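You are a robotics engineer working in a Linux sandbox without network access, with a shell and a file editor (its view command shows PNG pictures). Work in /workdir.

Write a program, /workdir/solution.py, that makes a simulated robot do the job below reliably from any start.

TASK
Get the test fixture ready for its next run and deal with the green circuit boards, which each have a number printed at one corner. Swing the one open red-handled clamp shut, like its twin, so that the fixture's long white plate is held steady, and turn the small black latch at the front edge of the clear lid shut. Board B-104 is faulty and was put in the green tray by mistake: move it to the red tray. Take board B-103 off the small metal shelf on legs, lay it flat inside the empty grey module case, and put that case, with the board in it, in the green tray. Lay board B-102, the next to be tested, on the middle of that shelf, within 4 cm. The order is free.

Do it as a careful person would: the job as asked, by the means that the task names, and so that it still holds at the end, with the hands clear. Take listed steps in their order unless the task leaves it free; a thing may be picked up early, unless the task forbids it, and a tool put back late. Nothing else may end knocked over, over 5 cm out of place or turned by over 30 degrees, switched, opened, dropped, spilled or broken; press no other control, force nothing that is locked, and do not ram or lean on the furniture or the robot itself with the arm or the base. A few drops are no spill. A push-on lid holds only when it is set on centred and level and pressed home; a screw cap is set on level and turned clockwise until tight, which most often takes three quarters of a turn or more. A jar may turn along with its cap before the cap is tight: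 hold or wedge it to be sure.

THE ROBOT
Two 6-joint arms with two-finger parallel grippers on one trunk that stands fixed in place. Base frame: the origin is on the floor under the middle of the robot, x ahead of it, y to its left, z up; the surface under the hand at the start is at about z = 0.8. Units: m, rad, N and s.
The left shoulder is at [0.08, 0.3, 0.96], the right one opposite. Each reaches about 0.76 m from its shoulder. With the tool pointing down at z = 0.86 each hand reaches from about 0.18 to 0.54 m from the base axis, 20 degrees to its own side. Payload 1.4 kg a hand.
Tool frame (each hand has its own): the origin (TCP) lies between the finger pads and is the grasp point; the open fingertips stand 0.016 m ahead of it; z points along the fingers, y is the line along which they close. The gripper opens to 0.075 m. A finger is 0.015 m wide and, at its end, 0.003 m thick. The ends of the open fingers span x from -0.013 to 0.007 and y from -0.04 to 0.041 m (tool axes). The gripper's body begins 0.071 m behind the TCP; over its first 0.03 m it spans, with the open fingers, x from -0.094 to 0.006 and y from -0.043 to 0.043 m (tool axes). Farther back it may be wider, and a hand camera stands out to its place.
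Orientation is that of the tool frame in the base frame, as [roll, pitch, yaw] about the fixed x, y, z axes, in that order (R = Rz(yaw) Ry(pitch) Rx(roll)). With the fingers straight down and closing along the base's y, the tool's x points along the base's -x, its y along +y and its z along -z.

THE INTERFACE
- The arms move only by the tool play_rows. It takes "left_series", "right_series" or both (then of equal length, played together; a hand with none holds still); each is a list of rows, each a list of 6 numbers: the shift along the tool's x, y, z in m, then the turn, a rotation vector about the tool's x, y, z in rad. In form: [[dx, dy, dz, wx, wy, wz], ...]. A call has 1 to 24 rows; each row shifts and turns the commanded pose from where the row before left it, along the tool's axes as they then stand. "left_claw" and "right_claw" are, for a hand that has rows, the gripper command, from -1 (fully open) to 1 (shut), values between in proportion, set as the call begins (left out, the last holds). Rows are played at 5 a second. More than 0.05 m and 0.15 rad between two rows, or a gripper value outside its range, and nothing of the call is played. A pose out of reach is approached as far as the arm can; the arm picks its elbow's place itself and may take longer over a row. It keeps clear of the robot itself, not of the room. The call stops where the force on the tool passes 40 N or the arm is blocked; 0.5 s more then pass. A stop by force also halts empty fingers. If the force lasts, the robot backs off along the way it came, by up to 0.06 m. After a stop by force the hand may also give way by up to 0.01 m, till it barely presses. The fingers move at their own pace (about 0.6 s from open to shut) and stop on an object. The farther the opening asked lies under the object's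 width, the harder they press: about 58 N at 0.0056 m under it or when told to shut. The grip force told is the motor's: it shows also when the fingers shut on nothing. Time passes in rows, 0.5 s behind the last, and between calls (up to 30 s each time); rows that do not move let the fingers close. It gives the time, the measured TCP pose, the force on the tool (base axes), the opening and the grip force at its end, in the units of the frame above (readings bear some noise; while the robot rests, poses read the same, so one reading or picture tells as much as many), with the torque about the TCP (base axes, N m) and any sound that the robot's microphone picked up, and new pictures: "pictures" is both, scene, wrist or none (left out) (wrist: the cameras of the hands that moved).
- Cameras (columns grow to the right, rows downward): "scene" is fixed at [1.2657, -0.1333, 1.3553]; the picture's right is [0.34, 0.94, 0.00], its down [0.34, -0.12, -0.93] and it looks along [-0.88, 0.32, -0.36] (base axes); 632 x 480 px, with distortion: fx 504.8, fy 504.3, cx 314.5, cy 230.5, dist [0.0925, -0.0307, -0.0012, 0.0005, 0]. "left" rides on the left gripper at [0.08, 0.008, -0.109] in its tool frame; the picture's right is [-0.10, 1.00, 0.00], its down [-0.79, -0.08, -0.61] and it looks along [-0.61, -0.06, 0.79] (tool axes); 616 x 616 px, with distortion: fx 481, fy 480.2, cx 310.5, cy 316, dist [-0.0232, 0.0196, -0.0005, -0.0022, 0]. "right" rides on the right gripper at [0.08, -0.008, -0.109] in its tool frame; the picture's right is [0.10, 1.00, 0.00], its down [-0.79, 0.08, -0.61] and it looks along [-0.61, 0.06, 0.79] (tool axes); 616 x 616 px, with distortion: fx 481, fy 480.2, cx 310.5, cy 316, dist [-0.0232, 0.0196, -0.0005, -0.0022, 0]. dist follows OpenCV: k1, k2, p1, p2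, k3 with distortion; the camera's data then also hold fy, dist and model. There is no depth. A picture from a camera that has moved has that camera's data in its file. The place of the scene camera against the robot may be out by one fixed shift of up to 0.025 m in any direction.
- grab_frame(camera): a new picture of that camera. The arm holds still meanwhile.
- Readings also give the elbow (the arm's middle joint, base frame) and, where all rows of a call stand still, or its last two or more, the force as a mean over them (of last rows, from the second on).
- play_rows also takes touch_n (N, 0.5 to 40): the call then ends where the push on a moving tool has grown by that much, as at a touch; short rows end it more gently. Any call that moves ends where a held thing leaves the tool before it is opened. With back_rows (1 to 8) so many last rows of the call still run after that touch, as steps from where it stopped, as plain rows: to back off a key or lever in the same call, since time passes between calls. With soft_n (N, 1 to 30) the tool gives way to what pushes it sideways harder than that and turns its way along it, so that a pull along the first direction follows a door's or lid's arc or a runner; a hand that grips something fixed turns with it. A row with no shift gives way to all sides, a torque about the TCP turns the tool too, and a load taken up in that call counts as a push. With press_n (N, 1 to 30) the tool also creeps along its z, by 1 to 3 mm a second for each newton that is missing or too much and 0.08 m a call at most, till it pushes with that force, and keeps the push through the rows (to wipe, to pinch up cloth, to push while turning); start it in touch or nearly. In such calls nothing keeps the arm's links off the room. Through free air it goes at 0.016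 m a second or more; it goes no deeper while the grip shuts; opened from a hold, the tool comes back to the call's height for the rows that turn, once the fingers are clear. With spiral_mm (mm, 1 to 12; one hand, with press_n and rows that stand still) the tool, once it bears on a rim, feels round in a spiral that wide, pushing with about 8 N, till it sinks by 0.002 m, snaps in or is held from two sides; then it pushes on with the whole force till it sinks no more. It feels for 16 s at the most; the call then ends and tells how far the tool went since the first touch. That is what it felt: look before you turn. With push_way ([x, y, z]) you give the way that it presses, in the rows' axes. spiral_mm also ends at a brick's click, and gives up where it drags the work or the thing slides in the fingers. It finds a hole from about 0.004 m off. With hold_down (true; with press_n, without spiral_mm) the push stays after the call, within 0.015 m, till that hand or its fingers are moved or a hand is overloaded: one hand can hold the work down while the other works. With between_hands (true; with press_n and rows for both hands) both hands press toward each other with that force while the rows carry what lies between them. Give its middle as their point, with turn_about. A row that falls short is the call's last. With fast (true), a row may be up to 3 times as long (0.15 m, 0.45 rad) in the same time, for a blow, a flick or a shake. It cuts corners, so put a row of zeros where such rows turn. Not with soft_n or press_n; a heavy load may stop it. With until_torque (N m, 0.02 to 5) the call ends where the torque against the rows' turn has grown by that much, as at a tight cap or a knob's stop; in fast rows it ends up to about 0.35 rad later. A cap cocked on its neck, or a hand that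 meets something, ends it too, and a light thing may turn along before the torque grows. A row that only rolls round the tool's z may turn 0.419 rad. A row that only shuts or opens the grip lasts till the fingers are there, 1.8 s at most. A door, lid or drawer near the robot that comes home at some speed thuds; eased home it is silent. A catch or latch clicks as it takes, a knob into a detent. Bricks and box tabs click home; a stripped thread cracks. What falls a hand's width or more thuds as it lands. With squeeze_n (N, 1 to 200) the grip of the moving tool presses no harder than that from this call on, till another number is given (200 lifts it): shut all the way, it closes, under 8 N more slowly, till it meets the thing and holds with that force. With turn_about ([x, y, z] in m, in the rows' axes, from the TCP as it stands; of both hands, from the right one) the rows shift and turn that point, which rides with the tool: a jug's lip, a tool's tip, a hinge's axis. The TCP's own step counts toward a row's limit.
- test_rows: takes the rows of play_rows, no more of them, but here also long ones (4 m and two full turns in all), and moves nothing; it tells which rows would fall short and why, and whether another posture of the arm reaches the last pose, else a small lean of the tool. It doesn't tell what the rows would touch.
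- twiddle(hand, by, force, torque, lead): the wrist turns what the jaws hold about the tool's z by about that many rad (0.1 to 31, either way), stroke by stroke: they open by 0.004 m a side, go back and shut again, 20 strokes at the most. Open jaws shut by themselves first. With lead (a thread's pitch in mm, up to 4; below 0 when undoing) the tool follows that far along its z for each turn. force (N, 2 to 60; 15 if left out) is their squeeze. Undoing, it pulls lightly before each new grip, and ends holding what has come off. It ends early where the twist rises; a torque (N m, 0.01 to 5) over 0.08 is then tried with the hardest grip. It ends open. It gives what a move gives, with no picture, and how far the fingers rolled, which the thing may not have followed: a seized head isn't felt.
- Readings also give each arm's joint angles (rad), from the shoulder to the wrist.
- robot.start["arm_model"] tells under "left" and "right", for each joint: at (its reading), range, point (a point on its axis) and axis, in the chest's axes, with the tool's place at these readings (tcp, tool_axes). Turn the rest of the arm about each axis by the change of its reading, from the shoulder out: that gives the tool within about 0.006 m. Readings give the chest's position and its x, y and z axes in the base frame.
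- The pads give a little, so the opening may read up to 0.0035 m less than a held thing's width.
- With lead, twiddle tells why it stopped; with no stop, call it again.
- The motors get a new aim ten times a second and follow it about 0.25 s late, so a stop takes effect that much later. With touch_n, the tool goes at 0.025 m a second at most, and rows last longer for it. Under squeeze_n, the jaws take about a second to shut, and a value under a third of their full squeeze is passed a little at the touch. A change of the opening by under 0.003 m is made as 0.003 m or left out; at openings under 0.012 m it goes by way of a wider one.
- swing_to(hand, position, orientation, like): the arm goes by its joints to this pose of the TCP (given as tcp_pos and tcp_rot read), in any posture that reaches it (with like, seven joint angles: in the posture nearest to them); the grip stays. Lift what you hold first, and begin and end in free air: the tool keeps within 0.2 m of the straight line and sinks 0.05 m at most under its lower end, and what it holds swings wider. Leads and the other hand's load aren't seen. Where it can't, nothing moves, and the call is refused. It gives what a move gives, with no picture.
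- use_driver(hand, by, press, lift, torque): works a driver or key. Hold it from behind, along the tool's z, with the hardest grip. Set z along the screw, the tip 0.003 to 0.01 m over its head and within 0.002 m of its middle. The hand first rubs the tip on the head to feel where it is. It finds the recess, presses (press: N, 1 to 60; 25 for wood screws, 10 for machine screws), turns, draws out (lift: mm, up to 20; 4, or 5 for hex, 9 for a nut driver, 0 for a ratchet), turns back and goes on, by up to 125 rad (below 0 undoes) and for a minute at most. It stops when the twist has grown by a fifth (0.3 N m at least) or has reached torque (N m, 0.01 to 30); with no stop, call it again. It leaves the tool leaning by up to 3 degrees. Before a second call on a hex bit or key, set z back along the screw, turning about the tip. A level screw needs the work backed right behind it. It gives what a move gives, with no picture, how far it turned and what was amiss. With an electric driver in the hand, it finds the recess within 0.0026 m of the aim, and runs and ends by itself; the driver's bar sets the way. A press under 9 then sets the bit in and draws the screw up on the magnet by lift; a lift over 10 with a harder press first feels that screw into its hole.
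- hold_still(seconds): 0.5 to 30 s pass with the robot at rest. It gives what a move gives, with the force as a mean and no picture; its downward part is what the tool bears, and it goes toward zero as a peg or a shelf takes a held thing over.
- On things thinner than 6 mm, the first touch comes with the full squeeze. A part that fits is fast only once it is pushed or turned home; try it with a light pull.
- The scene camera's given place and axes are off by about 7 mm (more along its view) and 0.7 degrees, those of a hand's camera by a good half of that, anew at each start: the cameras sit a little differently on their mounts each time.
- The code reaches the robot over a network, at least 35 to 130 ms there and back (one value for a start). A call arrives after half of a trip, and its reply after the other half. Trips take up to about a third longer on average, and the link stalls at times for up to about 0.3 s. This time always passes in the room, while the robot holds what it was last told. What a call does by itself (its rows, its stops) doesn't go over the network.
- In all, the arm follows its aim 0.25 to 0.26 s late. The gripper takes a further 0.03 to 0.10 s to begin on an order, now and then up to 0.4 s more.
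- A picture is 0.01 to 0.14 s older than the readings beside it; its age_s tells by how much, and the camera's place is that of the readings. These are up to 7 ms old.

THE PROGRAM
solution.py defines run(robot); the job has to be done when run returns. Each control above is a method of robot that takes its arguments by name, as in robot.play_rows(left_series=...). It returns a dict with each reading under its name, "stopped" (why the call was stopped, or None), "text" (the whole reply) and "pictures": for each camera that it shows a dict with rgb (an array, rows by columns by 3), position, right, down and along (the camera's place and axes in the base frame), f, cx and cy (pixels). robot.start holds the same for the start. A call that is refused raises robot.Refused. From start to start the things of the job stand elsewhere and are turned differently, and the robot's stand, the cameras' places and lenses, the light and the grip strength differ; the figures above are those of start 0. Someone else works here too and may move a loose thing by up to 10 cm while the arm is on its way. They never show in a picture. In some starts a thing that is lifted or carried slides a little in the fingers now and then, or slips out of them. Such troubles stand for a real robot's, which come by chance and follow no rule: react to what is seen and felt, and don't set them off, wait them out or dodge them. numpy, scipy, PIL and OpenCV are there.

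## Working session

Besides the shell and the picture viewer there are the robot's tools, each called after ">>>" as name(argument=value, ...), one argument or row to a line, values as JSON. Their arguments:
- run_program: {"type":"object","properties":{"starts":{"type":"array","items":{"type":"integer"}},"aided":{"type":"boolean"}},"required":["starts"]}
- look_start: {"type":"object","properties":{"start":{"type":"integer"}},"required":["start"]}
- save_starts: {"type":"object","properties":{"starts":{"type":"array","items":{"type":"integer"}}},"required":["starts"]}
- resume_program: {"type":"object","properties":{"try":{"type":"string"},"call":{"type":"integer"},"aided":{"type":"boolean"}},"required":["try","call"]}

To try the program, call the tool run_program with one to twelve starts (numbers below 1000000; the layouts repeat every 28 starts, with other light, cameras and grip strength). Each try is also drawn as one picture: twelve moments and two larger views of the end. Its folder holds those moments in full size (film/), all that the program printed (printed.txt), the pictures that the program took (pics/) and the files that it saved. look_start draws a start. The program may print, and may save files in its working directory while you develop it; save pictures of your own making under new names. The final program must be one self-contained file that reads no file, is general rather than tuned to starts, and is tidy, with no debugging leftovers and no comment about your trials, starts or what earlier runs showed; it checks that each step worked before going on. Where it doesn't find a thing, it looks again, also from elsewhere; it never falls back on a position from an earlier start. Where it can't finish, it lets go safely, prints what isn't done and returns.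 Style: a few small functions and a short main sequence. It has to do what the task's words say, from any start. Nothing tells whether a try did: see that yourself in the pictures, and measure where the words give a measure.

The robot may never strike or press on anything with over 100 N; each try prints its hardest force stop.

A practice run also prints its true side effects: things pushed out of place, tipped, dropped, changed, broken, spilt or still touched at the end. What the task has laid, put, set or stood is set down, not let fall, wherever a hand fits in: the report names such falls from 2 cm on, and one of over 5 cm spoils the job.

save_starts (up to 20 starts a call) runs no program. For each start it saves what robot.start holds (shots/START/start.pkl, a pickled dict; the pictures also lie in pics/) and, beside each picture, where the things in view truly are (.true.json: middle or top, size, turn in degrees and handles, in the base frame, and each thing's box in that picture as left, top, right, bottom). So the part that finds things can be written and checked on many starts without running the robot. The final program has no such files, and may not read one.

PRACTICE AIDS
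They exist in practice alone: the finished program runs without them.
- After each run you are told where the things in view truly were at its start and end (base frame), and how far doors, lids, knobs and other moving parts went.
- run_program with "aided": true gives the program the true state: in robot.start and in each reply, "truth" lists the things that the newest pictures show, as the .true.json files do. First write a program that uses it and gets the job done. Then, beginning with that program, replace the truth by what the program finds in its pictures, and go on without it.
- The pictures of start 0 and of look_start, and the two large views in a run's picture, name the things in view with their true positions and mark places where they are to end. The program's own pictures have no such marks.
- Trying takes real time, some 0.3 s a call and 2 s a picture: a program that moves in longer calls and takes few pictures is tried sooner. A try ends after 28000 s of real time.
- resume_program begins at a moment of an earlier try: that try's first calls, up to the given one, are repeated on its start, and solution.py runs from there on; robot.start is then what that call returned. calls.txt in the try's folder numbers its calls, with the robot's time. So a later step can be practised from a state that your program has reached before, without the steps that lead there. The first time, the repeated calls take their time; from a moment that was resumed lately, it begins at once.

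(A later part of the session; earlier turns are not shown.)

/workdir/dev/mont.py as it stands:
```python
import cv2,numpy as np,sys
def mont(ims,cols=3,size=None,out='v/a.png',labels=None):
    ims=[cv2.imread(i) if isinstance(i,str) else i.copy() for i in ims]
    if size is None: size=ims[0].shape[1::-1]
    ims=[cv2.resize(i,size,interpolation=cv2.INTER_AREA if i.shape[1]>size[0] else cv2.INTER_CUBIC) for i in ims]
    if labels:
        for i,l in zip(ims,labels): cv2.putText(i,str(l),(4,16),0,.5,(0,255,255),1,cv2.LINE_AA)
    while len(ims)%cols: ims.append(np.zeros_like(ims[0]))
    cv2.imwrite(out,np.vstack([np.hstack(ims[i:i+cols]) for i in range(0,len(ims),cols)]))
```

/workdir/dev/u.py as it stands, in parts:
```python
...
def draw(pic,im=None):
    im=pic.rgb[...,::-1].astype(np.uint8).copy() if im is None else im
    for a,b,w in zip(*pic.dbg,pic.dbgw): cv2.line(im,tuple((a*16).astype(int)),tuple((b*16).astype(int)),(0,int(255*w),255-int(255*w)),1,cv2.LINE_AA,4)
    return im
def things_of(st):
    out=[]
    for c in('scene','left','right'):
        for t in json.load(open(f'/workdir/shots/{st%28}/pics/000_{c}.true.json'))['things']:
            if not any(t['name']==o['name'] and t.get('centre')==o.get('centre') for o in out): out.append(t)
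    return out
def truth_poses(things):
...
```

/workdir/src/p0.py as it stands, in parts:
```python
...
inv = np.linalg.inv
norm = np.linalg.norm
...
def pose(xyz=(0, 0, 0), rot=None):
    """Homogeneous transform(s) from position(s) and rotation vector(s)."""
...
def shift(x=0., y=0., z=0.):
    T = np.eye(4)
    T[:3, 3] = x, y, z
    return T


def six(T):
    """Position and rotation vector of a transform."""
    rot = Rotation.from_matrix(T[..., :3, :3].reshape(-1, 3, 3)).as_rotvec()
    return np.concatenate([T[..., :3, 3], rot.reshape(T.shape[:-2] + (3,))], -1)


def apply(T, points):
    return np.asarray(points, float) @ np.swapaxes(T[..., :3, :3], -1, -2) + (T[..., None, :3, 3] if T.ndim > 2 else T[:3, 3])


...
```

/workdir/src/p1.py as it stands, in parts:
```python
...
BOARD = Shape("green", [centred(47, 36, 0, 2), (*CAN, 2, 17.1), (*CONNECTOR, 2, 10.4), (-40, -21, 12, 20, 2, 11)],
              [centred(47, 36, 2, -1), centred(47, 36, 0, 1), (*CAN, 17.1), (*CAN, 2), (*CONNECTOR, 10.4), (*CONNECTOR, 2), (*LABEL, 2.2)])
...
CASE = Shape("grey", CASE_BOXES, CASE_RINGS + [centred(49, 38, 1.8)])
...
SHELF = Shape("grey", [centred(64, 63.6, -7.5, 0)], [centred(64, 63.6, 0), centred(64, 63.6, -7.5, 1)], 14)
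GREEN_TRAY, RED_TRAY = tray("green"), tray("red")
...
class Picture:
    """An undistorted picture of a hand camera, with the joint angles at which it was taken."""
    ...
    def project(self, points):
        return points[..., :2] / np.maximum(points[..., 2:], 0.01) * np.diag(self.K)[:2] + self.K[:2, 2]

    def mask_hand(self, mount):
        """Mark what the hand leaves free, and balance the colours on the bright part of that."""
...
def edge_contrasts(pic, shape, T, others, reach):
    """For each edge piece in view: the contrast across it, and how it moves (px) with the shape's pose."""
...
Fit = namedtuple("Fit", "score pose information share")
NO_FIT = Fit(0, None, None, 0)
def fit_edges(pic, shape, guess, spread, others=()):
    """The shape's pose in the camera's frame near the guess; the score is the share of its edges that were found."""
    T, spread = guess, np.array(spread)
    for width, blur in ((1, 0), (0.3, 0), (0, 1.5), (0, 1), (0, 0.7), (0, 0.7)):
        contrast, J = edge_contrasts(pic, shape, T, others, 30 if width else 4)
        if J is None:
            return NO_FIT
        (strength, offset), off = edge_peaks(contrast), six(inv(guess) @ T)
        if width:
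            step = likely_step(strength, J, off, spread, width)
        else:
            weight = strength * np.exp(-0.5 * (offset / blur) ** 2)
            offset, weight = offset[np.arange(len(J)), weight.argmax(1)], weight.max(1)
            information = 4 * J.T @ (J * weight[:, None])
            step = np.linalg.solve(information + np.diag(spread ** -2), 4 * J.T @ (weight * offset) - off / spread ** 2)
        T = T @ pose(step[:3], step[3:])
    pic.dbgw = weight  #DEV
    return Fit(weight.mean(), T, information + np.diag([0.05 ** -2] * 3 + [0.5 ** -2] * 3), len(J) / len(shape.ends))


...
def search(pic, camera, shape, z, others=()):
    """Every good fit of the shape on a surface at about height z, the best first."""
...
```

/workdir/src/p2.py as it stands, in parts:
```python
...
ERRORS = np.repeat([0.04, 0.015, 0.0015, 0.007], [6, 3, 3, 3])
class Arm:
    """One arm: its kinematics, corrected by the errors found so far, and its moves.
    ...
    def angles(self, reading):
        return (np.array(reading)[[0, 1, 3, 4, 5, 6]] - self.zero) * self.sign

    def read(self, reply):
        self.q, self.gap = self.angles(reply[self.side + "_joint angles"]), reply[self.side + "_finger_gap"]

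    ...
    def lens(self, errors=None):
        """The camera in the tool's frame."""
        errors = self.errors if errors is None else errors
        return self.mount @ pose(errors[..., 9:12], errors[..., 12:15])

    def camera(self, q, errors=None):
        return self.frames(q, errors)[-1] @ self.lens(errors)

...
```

View /workdir/v/a.png

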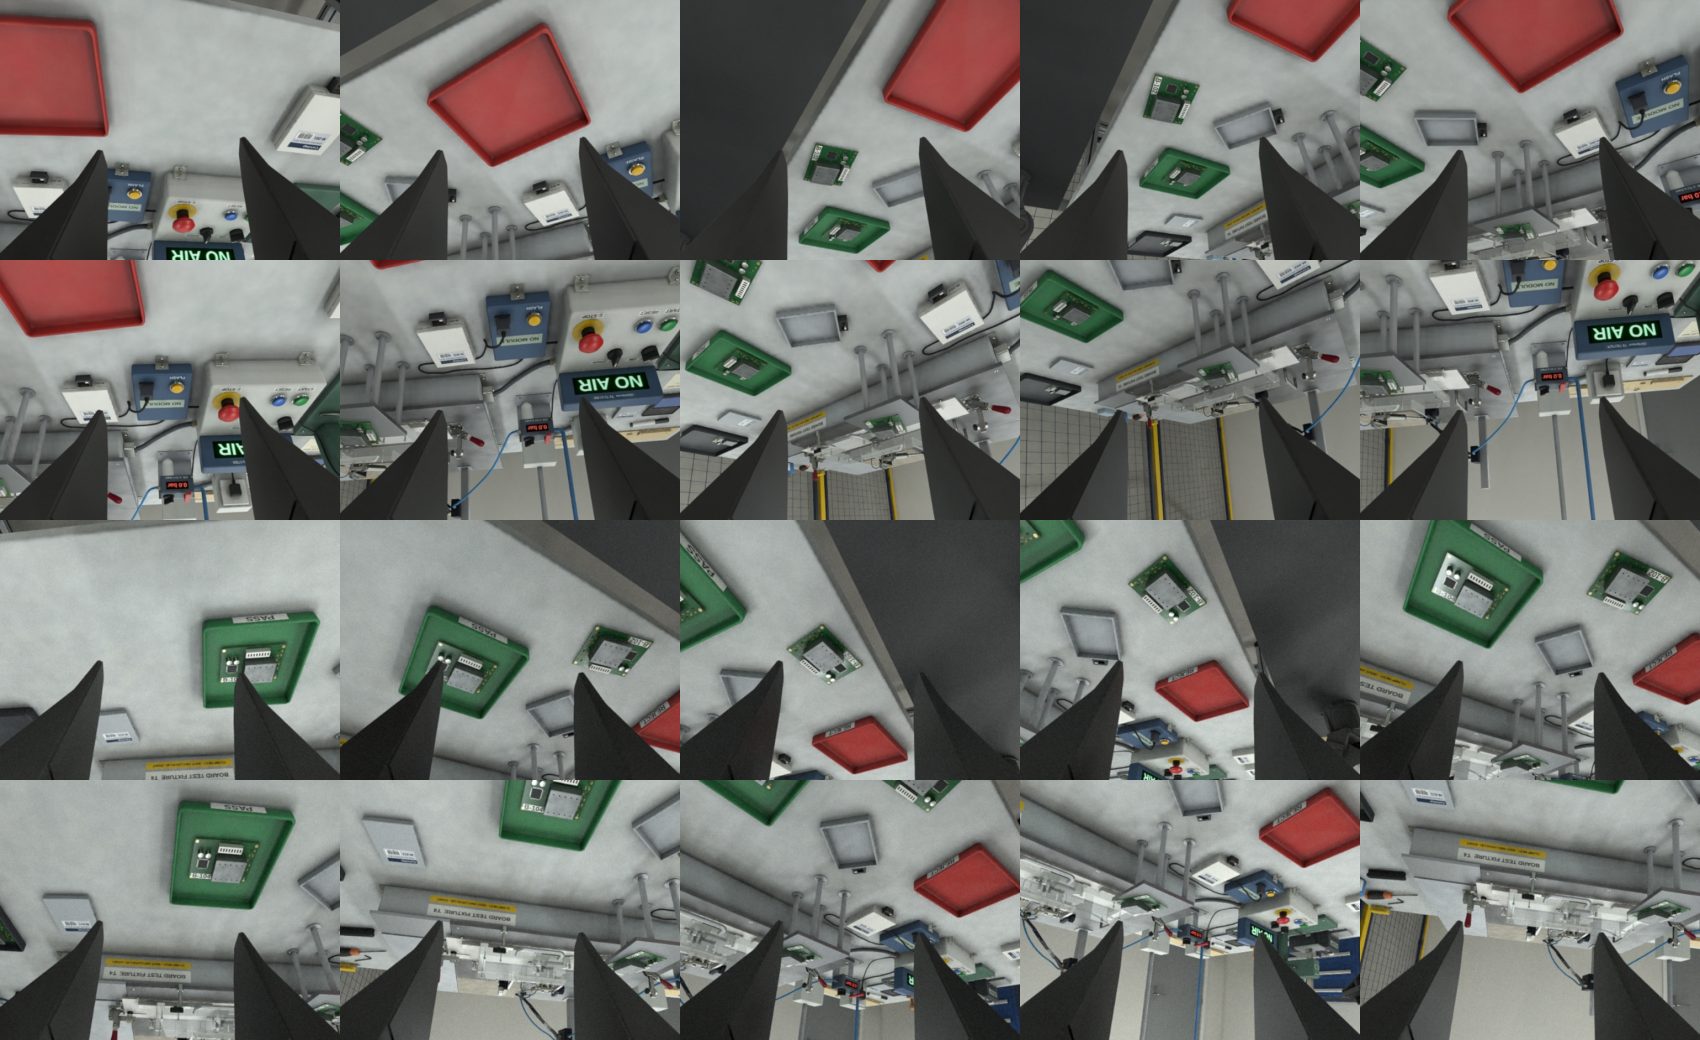

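View /workdir/v/b.png

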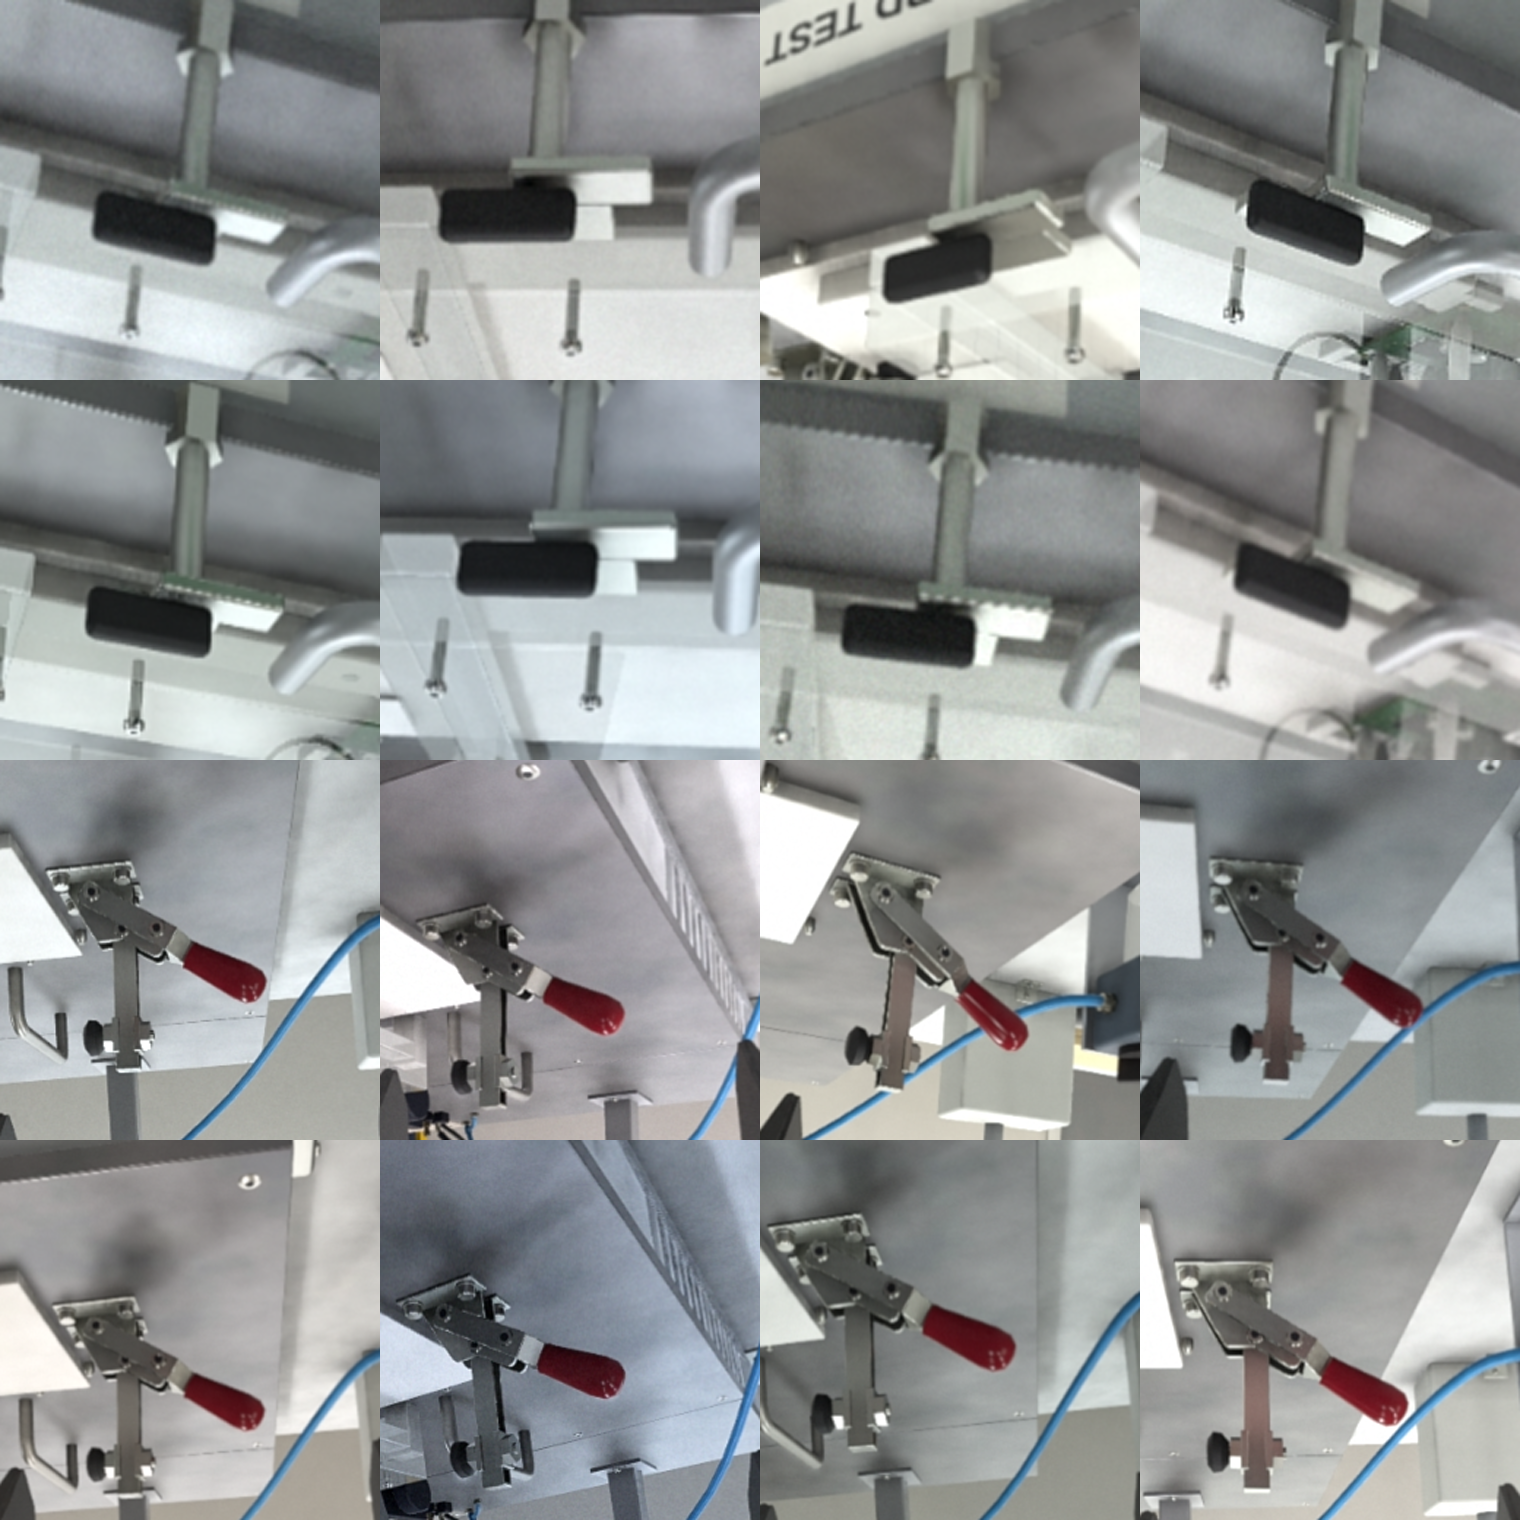

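```bash
cd /workdir; python3 - <<'E'
s=open('/workdir/src/p1.py').read()
s=s.replace('''        contrast, J = edge_contrasts(pic, shape, T, others, 30 if width else 4)''','''        contrast, J = edge_contrasts(pic, shape, T, others, 30 if width else 12)''')
s=s.replace('''    return Fit(weight.mean(), T, information''','''    chance = np.mean([(strength * np.exp(-0.5 * ((offsets - aside) / blur) ** 2)).max(1) for aside in (-10, -8, -6, -4, 4, 6, 8, 10)])
    return Fit((weight.mean() - chance) / (1 - chance), T, information''')
s=s.replace('''(strength, offset), off = edge_peaks''','''(strength, offsets), off = edge_peaks''')
s=s.replace('''            weight = strength * np.exp(-0.5 * (offset / blur) ** 2)
            offset, weight = offset[np''','''            weight = strength * np.exp(-0.5 * (offsets / blur) ** 2)
            offset, weight = offsets[np''')
open('/workdir/src/p1.py','w').write(s)
E
cat >> dev/u.py <<'E'
from p2 import *
class Fake:
    def __init__(s,start): s.start=start
def load(st,run='005'):
    D=pickle.load(open(f'/workdir/runs/{run}_start{st}/log.pkl','rb')); arms={s:Arm(Fake(D['start']),s) for s in('left','right')}
    return D,arms
E
cat > dev/t13.py <<'E'
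from u import *
from collections import defaultdict
from multiprocessing import Pool
cv2.setNumThreads(1)
def job(st):
    R=[]; D,arms=load(st); P=truth_poses(things_of(st))
    for i,l in enumerate(D['log']):
        if l['tag'] not in('survey','pick-off shelf'): continue
        a=arms[l['side']]; pic=Picture(l['data'],l['q'],l['gap']); cam=a.camera(l['q']); pic.mask_hand(a.lens())
        for shape,z,names in((BOARD,.801,['B-102','B-104']),(CASE,.8,['case']),(GREEN_TRAY,.8,['green tray']),(RED_TRAY,.8,['red tray'])) if l['tag']=='survey' else ((BOARD,.961,['B-103']),(SHELF,.961,['shelf'])):
            for f in search(pic,cam,shape,z):
                W=cam@f.pose; ok=[m for m in names if norm(W[:3,3]-P[m][:3,3])<.045 and (W[:3,0]@P[m][:3,0]>.98 or (shape not in(BOARD,CASE) and (abs(W[:3,0]@P[m][:3,0])>.98 or shape is SHELF)))]
                fit_edges(pic,shape,f.pose,[.0003]*3+[.002]*3); u,v=pic.project(f.pose[:3,3]).astype(int); r=int(480*shape.half[0]*1.5/f.pose[2,3])
                im=np.pad(draw(pic),((400,400),(400,400),(0,0)))[v+400-r:v+400+r,u+400-r:u+400+r]
                R.append(dict(st=st,i=i,kind=names[0],ok=ok[0] if ok else None,score=f.score,share=f.share,dist=f.pose[2,3],im=cv2.resize(im,(200,200)),dz=W[2,3]-z))
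    return R
if __name__=='__main__':
    t0=time.time(); R=sum(Pool(2).map(job,(1,2,3,4,8,13,35,44)),[]); print(time.time()-t0); pickle.dump(R,open('dev/R.pkl','wb'))
    for k in dict.fromkeys(r['kind'] for r in R):
        print(k,'false top',[f"{r['score']:.2f}/{r['share']:.2f}" for r in sorted([r for r in R if r['kind']==k and not r['ok']],key=lambda r:-r['score'])[:10]])
        for m in dict.fromkeys(r['ok'] for r in R if r['kind']==k and r['ok']):
            print('  ',m,' | '.join(' '.join(f"{r['score']*100:.0f}" for r in sorted([r for r in R if r['ok']==m and r['st']==st],key=lambda r:-r['score'])[:4]) for st in (1,2,3,4,8,13,35,44)))
    F=sorted([r for r in R if not r['ok']],key=lambda r:-r['score'])[:32]
    mont([r['im'] for r in F],cols=8,labels=[f"{r['kind']} {r['score']:.2f} {r['st']}/{r['i']}" for r in F])
E
OMP_NUM_THREADS=1 OPENBLAS_NUM_THREADS=1 python3 dev/t13.py 2>&1 | grep -v -e Warn -e 'ret = ' -e return
```

```text
multiprocessing.pool.RemoteTraceback: 
"""
Traceback (most recent call last):
  File "/workdir/dev/t13.py", line 12, in job
    W=cam@f.pose; ok=[m for m in names if norm(W[:3,3]-P[m][:3,3])<.045 and (W[:3,0]@P[m][:3,0]>.98 or (shape not in(BOARD,CASE) and (abs(W[:3,0]@P[m][:3,0])>.98 or shape is SHELF)))]
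                                                       ~^^^
KeyError: 'red tray'
"""

The above exception was the direct cause of the following exception:

Traceback (most recent call last):
  File "/workdir/dev/t13.py", line 18, in <module>
    t0=time.time(); R=sum(Pool(2).map(job,(1,2,3,4,8,13,35,44)),[]); print(time.time()-t0); pickle.dump(R,open('dev/R.pkl','wb'))
                          ~~~~~~~~~~~^^^^^^^^^^^^^^^^^^^^^^^^^^
KeyError: 'red tray'
```

View /workdir/v/a.png

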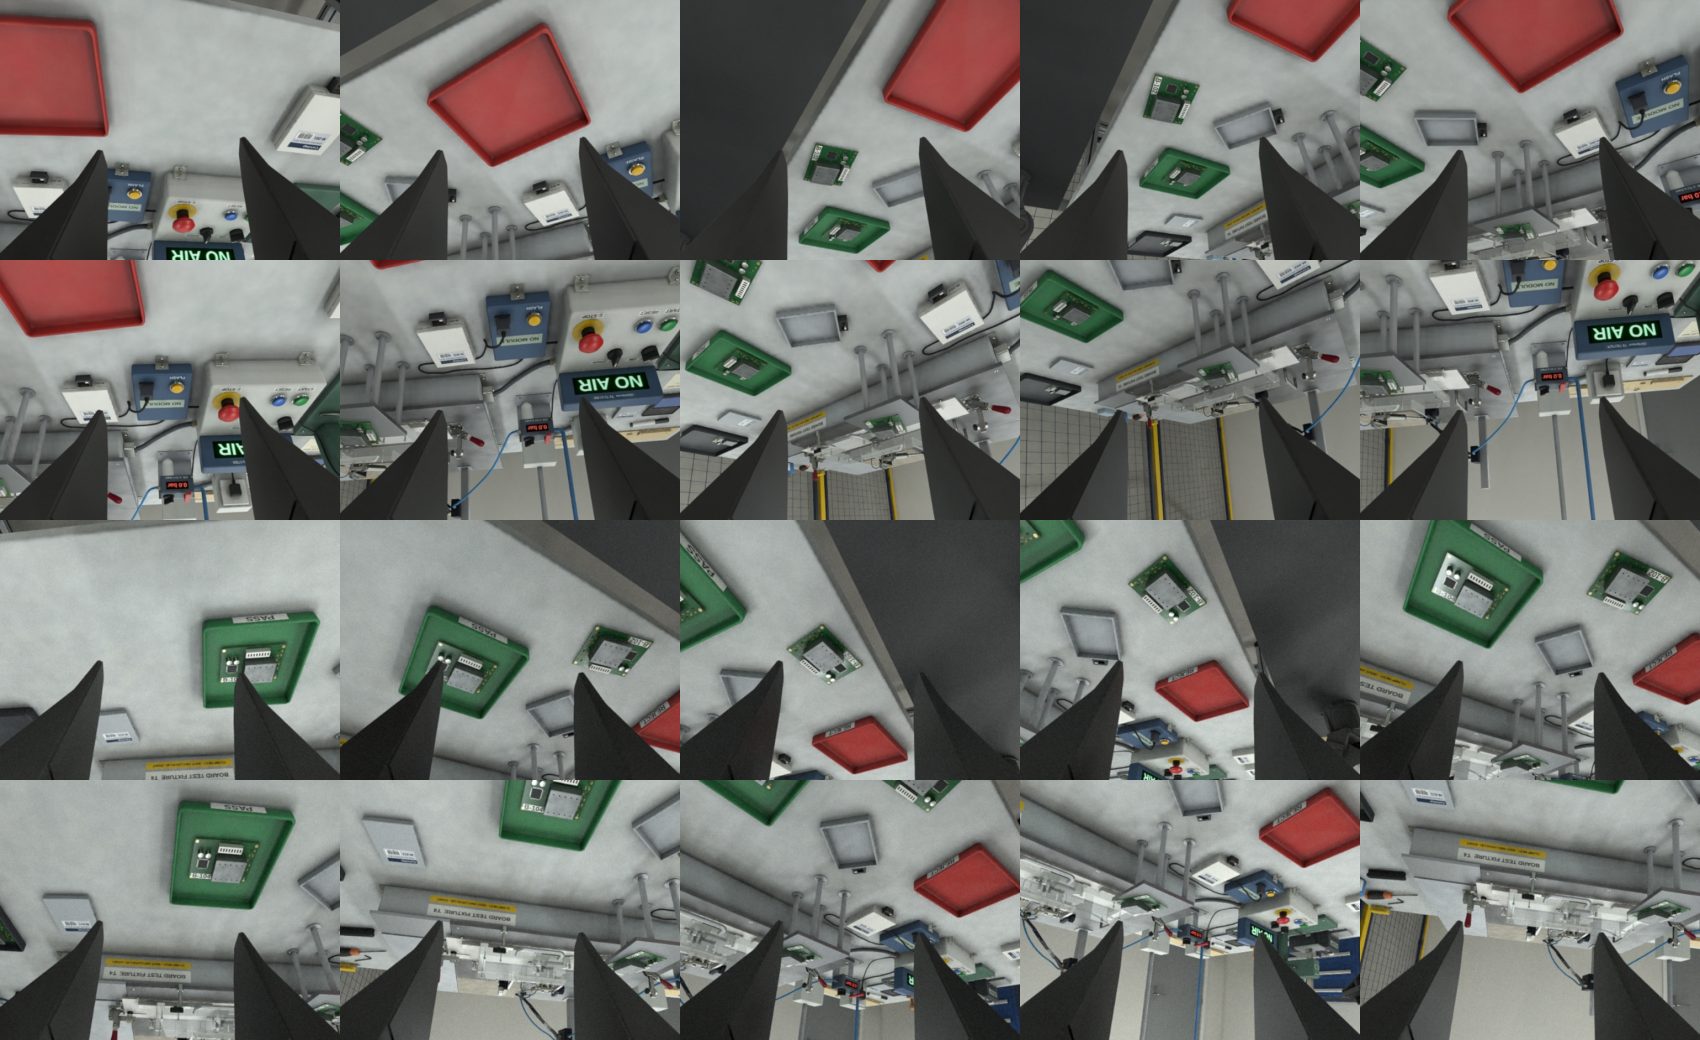

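```bash
cd /workdir; sed -i 's/ok=\[m for m in names if norm/ok=[m for m in names if m not in P or norm/' dev/t13.py; cat > py <<'E'
#!/bin/bash
cd /workdir; OMP_NUM_THREADS=1 OPENBLAS_NUM_THREADS=1 python3 -W ignore "$@"
E
chmod +x py; ./py dev/t13.py
```

```text
126.04845142364502
case false top ['0.68/0.39', '0.55/0.28', '0.54/0.39', '0.51/0.60', '0.50/0.43', '0.49/0.40', '0.49/0.53', '0.49/0.40', '0.48/0.44', '0.47/0.70']
   case 64 61 61 60 | 64 63 62 60 | 62 61 60 59 | 65 65 64 64 | 60 53 52 46 | 67 65 65 62 | 61 56 52 51 | 63 62 61 58
red tray false top ['0.68/0.23', '0.63/0.49', '0.62/0.31', '0.62/0.26', '0.60/0.49', '0.60/0.25', '0.57/0.49', '0.56/0.47', '0.55/0.33', '0.54/0.29']
   red tray 74 67 66 63 | 75 63 59 59 | 72 68 64 63 | 70 58 53 | 71 64 64 63 | 75 74 73 71 | 70 64 58 51 | 64 57 53 48
B-102 false top ['0.76/0.54', '0.70/0.54', '0.61/0.38', '0.56/0.54', '0.52/0.34', '0.52/0.26', '0.49/0.54', '0.46/0.46', '0.45/0.26', '0.45/0.51']
   B-102 79 77 76 76 | 79 79 75 71 | 86 85 80 74 | 85 81 80 77 | 76 76 72 70 | 82 81 75 66 | 77 74 73 72 | 81 81 80 74
   B-104 67 62 61 58 | 64 | 72 67 | 64 63 51 49 | 72 70 68 65 | 58 | 64 63 51 48 | 52 51 50 48
green tray false top ['0.78/0.21', '0.71/0.49', '0.70/0.49', '0.64/0.33', '0.62/0.42', '0.62/0.46', '0.62/0.46', '0.62/0.23', '0.60/0.35', '0.60/0.24']
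   green tray 76 66 65 63 | 70 65 60 60 | 66 66 63 54 | 67 62 61 60 | 73 73 72 71 | 70 63 55 51 | 69 66 66 62 | 70 60 59 56
shelf false top ['0.72/0.38', '0.71/0.39', '0.61/0.55', '0.47/0.71', '0.47/0.51', '0.47/0.75', '0.46/0.62', '0.45/0.62', '0.45/0.59', '0.44/0.75']
   shelf 59 56 37 37 | 66 64 | 67 58 | 52 51 |  | 71 67 51 51 | 61 59 48 46 | 84 74
B-103 false top ['0.36/0.54']
   B-103  |  | 52 | 57 |  | 64 46 | 74 50 | 64
```

View /workdir/v/a.png

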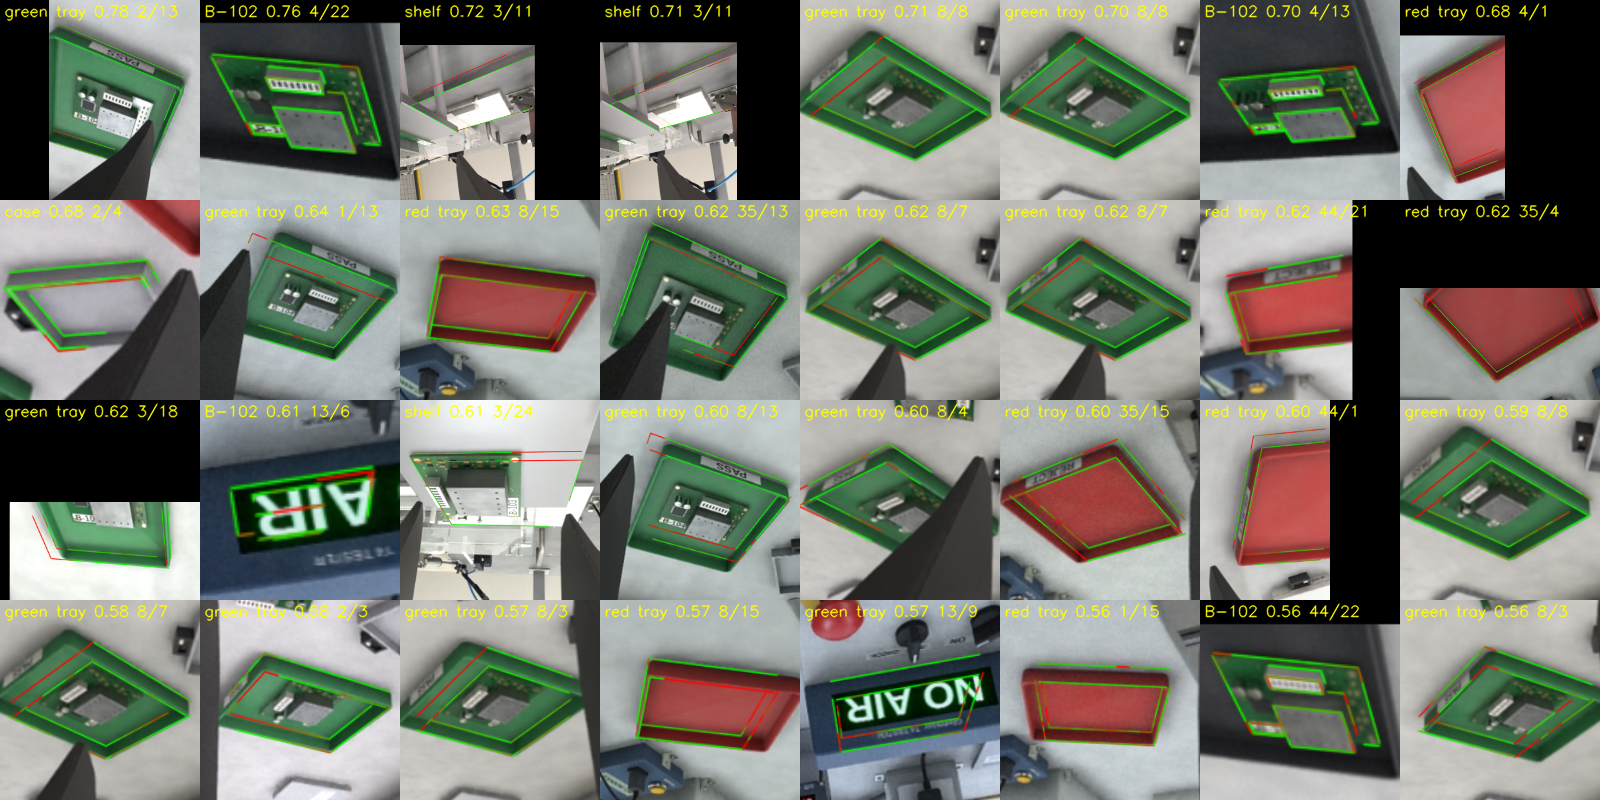

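```bash
cd /workdir; cat > dev/t16.py <<'E'
# collect board/case sightings with truth for model study
from u import *
from multiprocessing import Pool
cv2.setNumThreads(1)
tips=np.array([(.006,s*.039,.016) for s in(-1,1)])
def tipfit(pics,mount):
    grey=np.max([p.rgb.mean(2) for p in pics],0); found=[]
    for u,v in pics[0].project(apply(inv(mount),tips)).astype(int):
        w=grey[v-45:v+70,u-45:u+45]; lo,hi=np.percentile(w[-20:],10),np.median(w[:20])
        n,lab=cv2.connectedComponents((w<(lo+hi)/2).astype(np.uint8))
        r,c=np.nonzero(lab==np.bincount(lab[-1][lab[-1]>0]).argmax()); top=r<r.min()+6
        found.append((u-45+c[top].mean(),v-45+r[top].mean()-3.2))
    r=least_squares(lambda t:(pics[0].project(apply(inv(mount@shift(*t)),tips))-found).ravel(),np.zeros(3)); return mount@shift(*r.x),np.abs(r.fun).max()
def job(a):
    st,run=a
    if run=='005': D,arms=load(st); log=D['log']; start=D['start']
    else:
        start=pickle.load(open(f'shots/{st}/start.pkl','rb')); arms={s:Arm(Fake(start),s) for s in('left','right')}; log=[]
        for l in pickle.load(open(f'runs/{run}_start{st}/log.pkl','rb')):
            s=l['side']; d=l['d']
            if s in d.get('pictures',{}) and 'left_tcp_pos' in d: log.append(dict(side=s,data=d['pictures'][s],q=arms[s].angles(d[s+'_joint angles']),gap=d[s+'_finger_gap']))
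    P=truth_poses(things_of(st)); out=[]
    if st==13: del P['B-103']
    for s,a in arms.items():
        L=[l for l in log if l['side']==s]; pics=[Picture(l['data'],l['q'],l['gap']) for l in L]
        a.mount,e=tipfit([p for p in pics if p.gap>.074][:8],a.mount); O=[]; prev=a.q; way=np.zeros(6)
        for pic in pics:
            pic.mask_hand(a.mount); way=np.where(abs(pic.q-prev)>.01,np.sign(pic.q-prev),way); prev=pic.q
            for m in('B-102','B-103','B-104','case'):
                if m not in P: continue
                shape=CASE if m=='case' else BOARD
                G=inv(a.camera(pic.q))@P[m]; uv=pic.project(G[:3,3])
                if not(30<uv[0]<590 and 20<uv[1]<400) or G[2,3]>.55: continue
                best=NO_FIT; k=G[2,3]*.055
                for dx,dy in sorted(((x,y) for x in(0,-1,1,-2,2) for y in(0,-1,1,-2,2)),key=lambda p:np.hypot(*p)):
                    if best.score>.62: break
                    best=max(best,fit_edges(pic,shape,shift(dx*k,dy*k)@G,[.006]*3+[.04]*3),key=lambda f:f.score)
                if best.score>.58 and best.share>.42: O.append(dict(q=pic.q,way=way,T=best.pose,B=P[m],info=best.information,m=m))
        out.append((st,s,a.mount,O,e))
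    return out
if __name__=='__main__':
    R=sum(Pool(2).map(job,[(11,'004'),(12,'004'),(0,'003')]+[(s,'005') for s in(1,2,3,4,8,13,35,44)],1),[]); pickle.dump(R,open('dev/sight.pkl','wb'))
    print([(r[0],r[1][0],len(r[3]),round(float(r[4]),1)) for r in R])
E
./py dev/t16.py
cat > dev/t17.py <<'E'
from u import *
R=[r for r in pickle.load(open('dev/sight.pkl','rb')) if len(r[3])>=8]
def feats(q):
    a1,a2,a3=q[:,1],q[:,1]+q[:,2]-.24,q[:,1:4].sum(1); return np.sin(a1),np.sin(a2),np.sin(a3),np.cos(a3)
def study(name,extra,show=False):
    tot=0; X=[]; res=[]
    for st,s,mount,O,_ in R:
        a=Arm(Fake(pickle.load(open(f'shots/{st%28}/start.pkl','rb'))),s); a.mount=mount
        o={k:np.array([x[k] for x in O]) for k in O[0]}; L=np.linalg.cholesky(inv(inv(o['info'])+np.diag([7e-4]*3+[.004]*3)**2)).transpose(0,2,1)
        sig=np.concatenate([ERRORS]+[extra[k] for k in extra]); l0=list(a.length); h0=a.hand
        def err(x):
            x=x*sig; p={}; i=15
            for k in extra: p[k]=x[i:i+len(extra[k])]; i+=len(extra[k])
            q=o['q'].copy(); s1,s2,s3,c3=feats(q); a.length=l0; a.hand=h0
            if 'sag' in p: c=p['sag']; q[:,1]+=c[0]*(s1+.7*s2+.4*s3); q[:,2]+=c[1]*(s2+.6*s3); q[:,3]+=c[2]*s3
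            if 'play' in p: q+=o['way']*p['play']
            if 'len' in p: a.length=l0+p['len'][:4]; a.hand=h0@shift(*p['len'][4:])
            if 'gain' in p: q+=(q-[0,.4,1.6,1,0,0])*p['gain']
            C=a.camera(q,x[:15])
            if 'rot' in p: C=pose(a.base,p['rot'])@pose(-a.base)@C
            return six(inv(o['T'])@inv(C)@o['B'])
        r=least_squares(lambda x:np.r_[np.einsum('nij,nj->ni',L,err(x)).ravel(),x],np.zeros(len(sig)),loss='soft_l1',f_scale=2)
        tot+=r.cost+.5*np.linalg.slogdet(r.jac.T@r.jac)[1]; X.append(r.x*sig*1000); res.append(err(r.x))
    X=np.array(X); res=np.vstack(res)*1000
    print(name,'cost %.0f'%tot,'mad',1.48*np.median(abs(res),0)); np.set_printoptions(precision=1); print('   mean',X.mean(0)); print('   std ',X.std(0))
    if show: print(X)
study('plain',{})
study('rot',{'rot':[.01]*3})
study('sag',{'sag':[.015]*3})
study('play',{'play':[.003]*6})
study('len',{'len':[.003]*7})
study('gain',{'gain':[.01]*6})
study('all',{'sag':[.015]*3,'play':[.003]*6,'len':[.003]*7,'gain':[.01]*6,'rot':[.01]*3})
E
./py dev/t17.py
```

```text
[(11, 'l', 12, 0.1), (11, 'r', 26, 0.2), (12, 'l', 21, 0.5), (12, 'r', 25, 1.3), (0, 'l', 14, 1.0), (0, 'r', 4, 0.7), (1, 'l', 10, 0.8), (1, 'r', 12, 0.4), (2, 'l', 4, 0.5), (2, 'r', 10, 0.2), (3, 'l', 1, 0.1), (3, 'r', 15, 0.1), (4, 'l', 8, 0.8), (4, 'r', 5, 0.1), (8, 'l', 5, 0.7), (8, 'r', 14, 0.9), (13, 'l', 2, 0.2), (13, 'r', 11, 0.6), (35, 'l', 5, 0.9), (35, 'r', 7, 0.3), (44, 'l', 11, 0.7), (44, 'r', 4, 0.6)]
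plain cost 1562 mad [1.14 1.02 1.41 7.78 7.19 6.79]
   mean [  3.   -2.3   0.   13.4   5.1 -10.9   3.3   0.8  -1.9   0.    0.1  -3.4  -4.   -0.4  -1. ]
   std  [ 6.9  8.5 13.4 36.  26.5 26.5  8.3  3.1  2.8  0.9  1.3  2.3  5.   4.2  5.2]
rot cost 1272 mad [1.  0.9 0.8 6.  5.3 6.3]
   mean [  1.1  15.   -8.8  16.7   5.3 -13.5   1.    1.3  -3.   -0.2   0.3  -2.8  -3.5  -0.3  -0.3  -0.2 -16.5   0.1]
   std  [ 8.5  8.6 12.7 35.8 28.3 27.3  8.1  2.6  2.7  1.   1.1  1.7  5.4  3.5  4.5  4.4  4.3  0.5]
sag cost 1475 mad [1.  1.  1.2 6.9 6.5 6.8]
   mean [  3.4 -16.9   4.9  13.5   4.8 -10.9   3.9   0.4  -1.7  -0.    0.   -1.8  -1.4  -0.9  -1.2   5.5  -0.1   5.3]
   std  [ 7.2  9.7 18.  39.4 26.3 26.4  8.4  3.   3.9  0.9  0.6  1.4  4.4  3.2  4.1  5.  11.4 11.7]
play cost 1480 mad [0.9 0.9 1.2 7.3 7.  6.6]
   mean [  2.2   0.3  -8.4  19.2   4.5 -11.4   2.6   0.9  -3.2   0.    0.4  -2.9  -3.7   0.   -0.7  -2.2   0.4   0.5  -0.1  -1.6  -0. ]
   std  [ 7.4  5.6 12.8 35.9 25.9 26.2  8.2  3.2  2.4  0.9  1.4  1.9  4.8  4.4  5.   0.9  1.5  1.2  0.8  2.2  1.6]
len cost 1450 mad [0.8 0.9 1.2 7.2 6.7 6.9]
   mean [  3.2   2.9  -3.    7.4   4.5 -11.1   4.2   0.3  -2.9  -0.    0.1  -0.5  -0.3  -1.1  -1.1  -4.3   0.4   1.2  -2.1   1.2  -0.2  -1.9]
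   std  [ 6.9 10.1 10.7 34.3 26.9 27.3  8.3  3.1  3.2  0.3  0.2  0.4  4.3  3.5  3.5  4.1  1.4  2.7  1.8  1.4  1.3  1.6]
gain cost 1454 mad [1.  1.  1.2 7.4 7.  6.4]
   mean [  1.   -8.2  -5.8  25.2   4.5 -11.1   4.    1.2  -3.8  -0.   -0.   -1.8  -1.2  -0.9  -1.    0.1   7.9   2.1  -6.9  -2.8   0.7]
   std  [ 8.  11.6 24.5 34.5 26.8 26.5  8.2  2.8  4.5  0.9  0.8  1.4  4.6  2.4  3.9  5.5  4.9  7.1  7.4  5.8  3.3]
all cost 1218 mad [0.6 0.6 0.7 5.5 5.3 5.5]
   mean [ -0.6   8.5  -4.4  13.5   3.4 -14.    2.2   1.5  -3.   -0.1   0.   -0.4  -1.2  -0.4  -0.5   2.7  -1.9   6.8  -2.   -0.4  -0.2   0.3  -1.4  -0.4  -1.1   0.   -0.2  -0.9   0.8  -0.4  -1.3   3.6   1.7
   1.9  -1.5  -2.5   0.9  -0.1 -14.7  -0. ]
   std  [ 8.9 16.9 22.7 33.1 28.7 26.5  7.7  2.6  5.4  0.3  0.2  0.3  4.6  1.9  2.4  3.5  4.9  6.9  0.7  0.4  0.8  0.7  1.7  1.2  1.1  1.4  1.2  1.7  1.3  1.4  1.   3.9  2.6  5.7  3.3  5.   3.3  5.5  3.6
  0.5]
```

```bash
cd /workdir; sed -i '/^study(/d' dev/t17.py; cat >> dev/t17.py <<'E'
study('rot+play',{'rot':[.02]*3,'play':[.003]*6})
study('rot+play15',{'rot':[.02]*3,'play':[.003,1e-6,1e-6,1e-6,.003,1e-6]})
study('rot+play15+sag',{'rot':[.02]*3,'play':[.003,1e-6,1e-6,1e-6,.003,1e-6],'sag':[.015]*3})
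study('rot+play15+len',{'rot':[.02]*3,'play':[.003,1e-6,1e-6,1e-6,.003,1e-6],'len':[.003]*7})
E
./py dev/t17.py
```

```text
rot+play cost 1246 mad [0.77 0.72 0.77 6.16 5.29 5.69]
   mean [  0.2  17.4 -11.9  18.    4.4 -14.1   0.4   1.3  -3.5  -0.2   0.6  -2.3  -3.2  -0.1  -0.2  -0.2 -17.5   0.1  -2.1  -0.2  -0.1  -0.   -1.4  -0.4]
   std  [ 6.5  7.2 11.2 35.5 27.6 26.4  8.   2.8  2.5  1.   1.3  1.8  5.3  3.6  4.   4.6  4.4  1.6  0.8  0.4  0.7  0.7  1.7  1.1]
rot+play15 cost 1202 mad [0.8 0.7 0.8 6.2 5.4 6.7]
   mean [  0.3  17.4 -10.6  16.9   4.  -13.8   0.4   1.2  -3.4  -0.2   0.7  -2.5  -3.2  -0.2  -0.3  -0.3 -17.6   0.1  -2.1  -0.    0.   -0.   -1.4  -0. ]
   std  [ 6.4  8.3 12.3 35.4 27.6 26.6  8.1  2.8  2.6  1.   1.4  1.9  5.4  3.5  4.1  4.7  4.6  1.6  0.8  0.   0.   0.   1.6  0. ]
rot+play15+sag cost 1176 mad [0.8 0.7 0.8 5.4 5.3 6.5]
   mean [  0.5   7.8   0.6   9.4   4.  -13.7   0.7   1.1  -1.3  -0.2   0.2  -1.4  -1.9  -0.5  -0.3   0.1 -17.2   0.1  -1.9  -0.    0.    0.   -1.5  -0.    3.1  -1.1   9. ]
   std  [ 6.5  8.9 13.2 36.  27.3 26.3  8.1  2.8  3.6  1.   0.8  1.2  4.8  2.8  3.8  5.   4.7  1.6  0.7  0.   0.   0.   1.7  0.   2.9  8.3  9. ]
rot+play15+len cost 1193 mad [0.6 0.7 0.7 6.3 5.6 6.9]
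   mean [  0.2  17.2  -8.   11.4   2.9 -13.8   0.8   1.3  -4.3  -0.1   0.1  -0.5  -1.2  -0.6  -0.7  -0.6 -16.4   0.   -1.9  -0.    0.    0.   -1.4  -0.   -0.9   0.4   0.1  -1.8   0.7  -0.4  -2. ]
   std  [ 6.3  8.1  8.8 34.  28.2 26.2  8.1  2.6  3.   0.3  0.2  0.3  4.4  3.1  3.   5.4  4.3  1.6  0.6  0.   0.   0.   1.7  0.   1.3  1.3  1.1  1.5  0.8  1.4  1.5]
```

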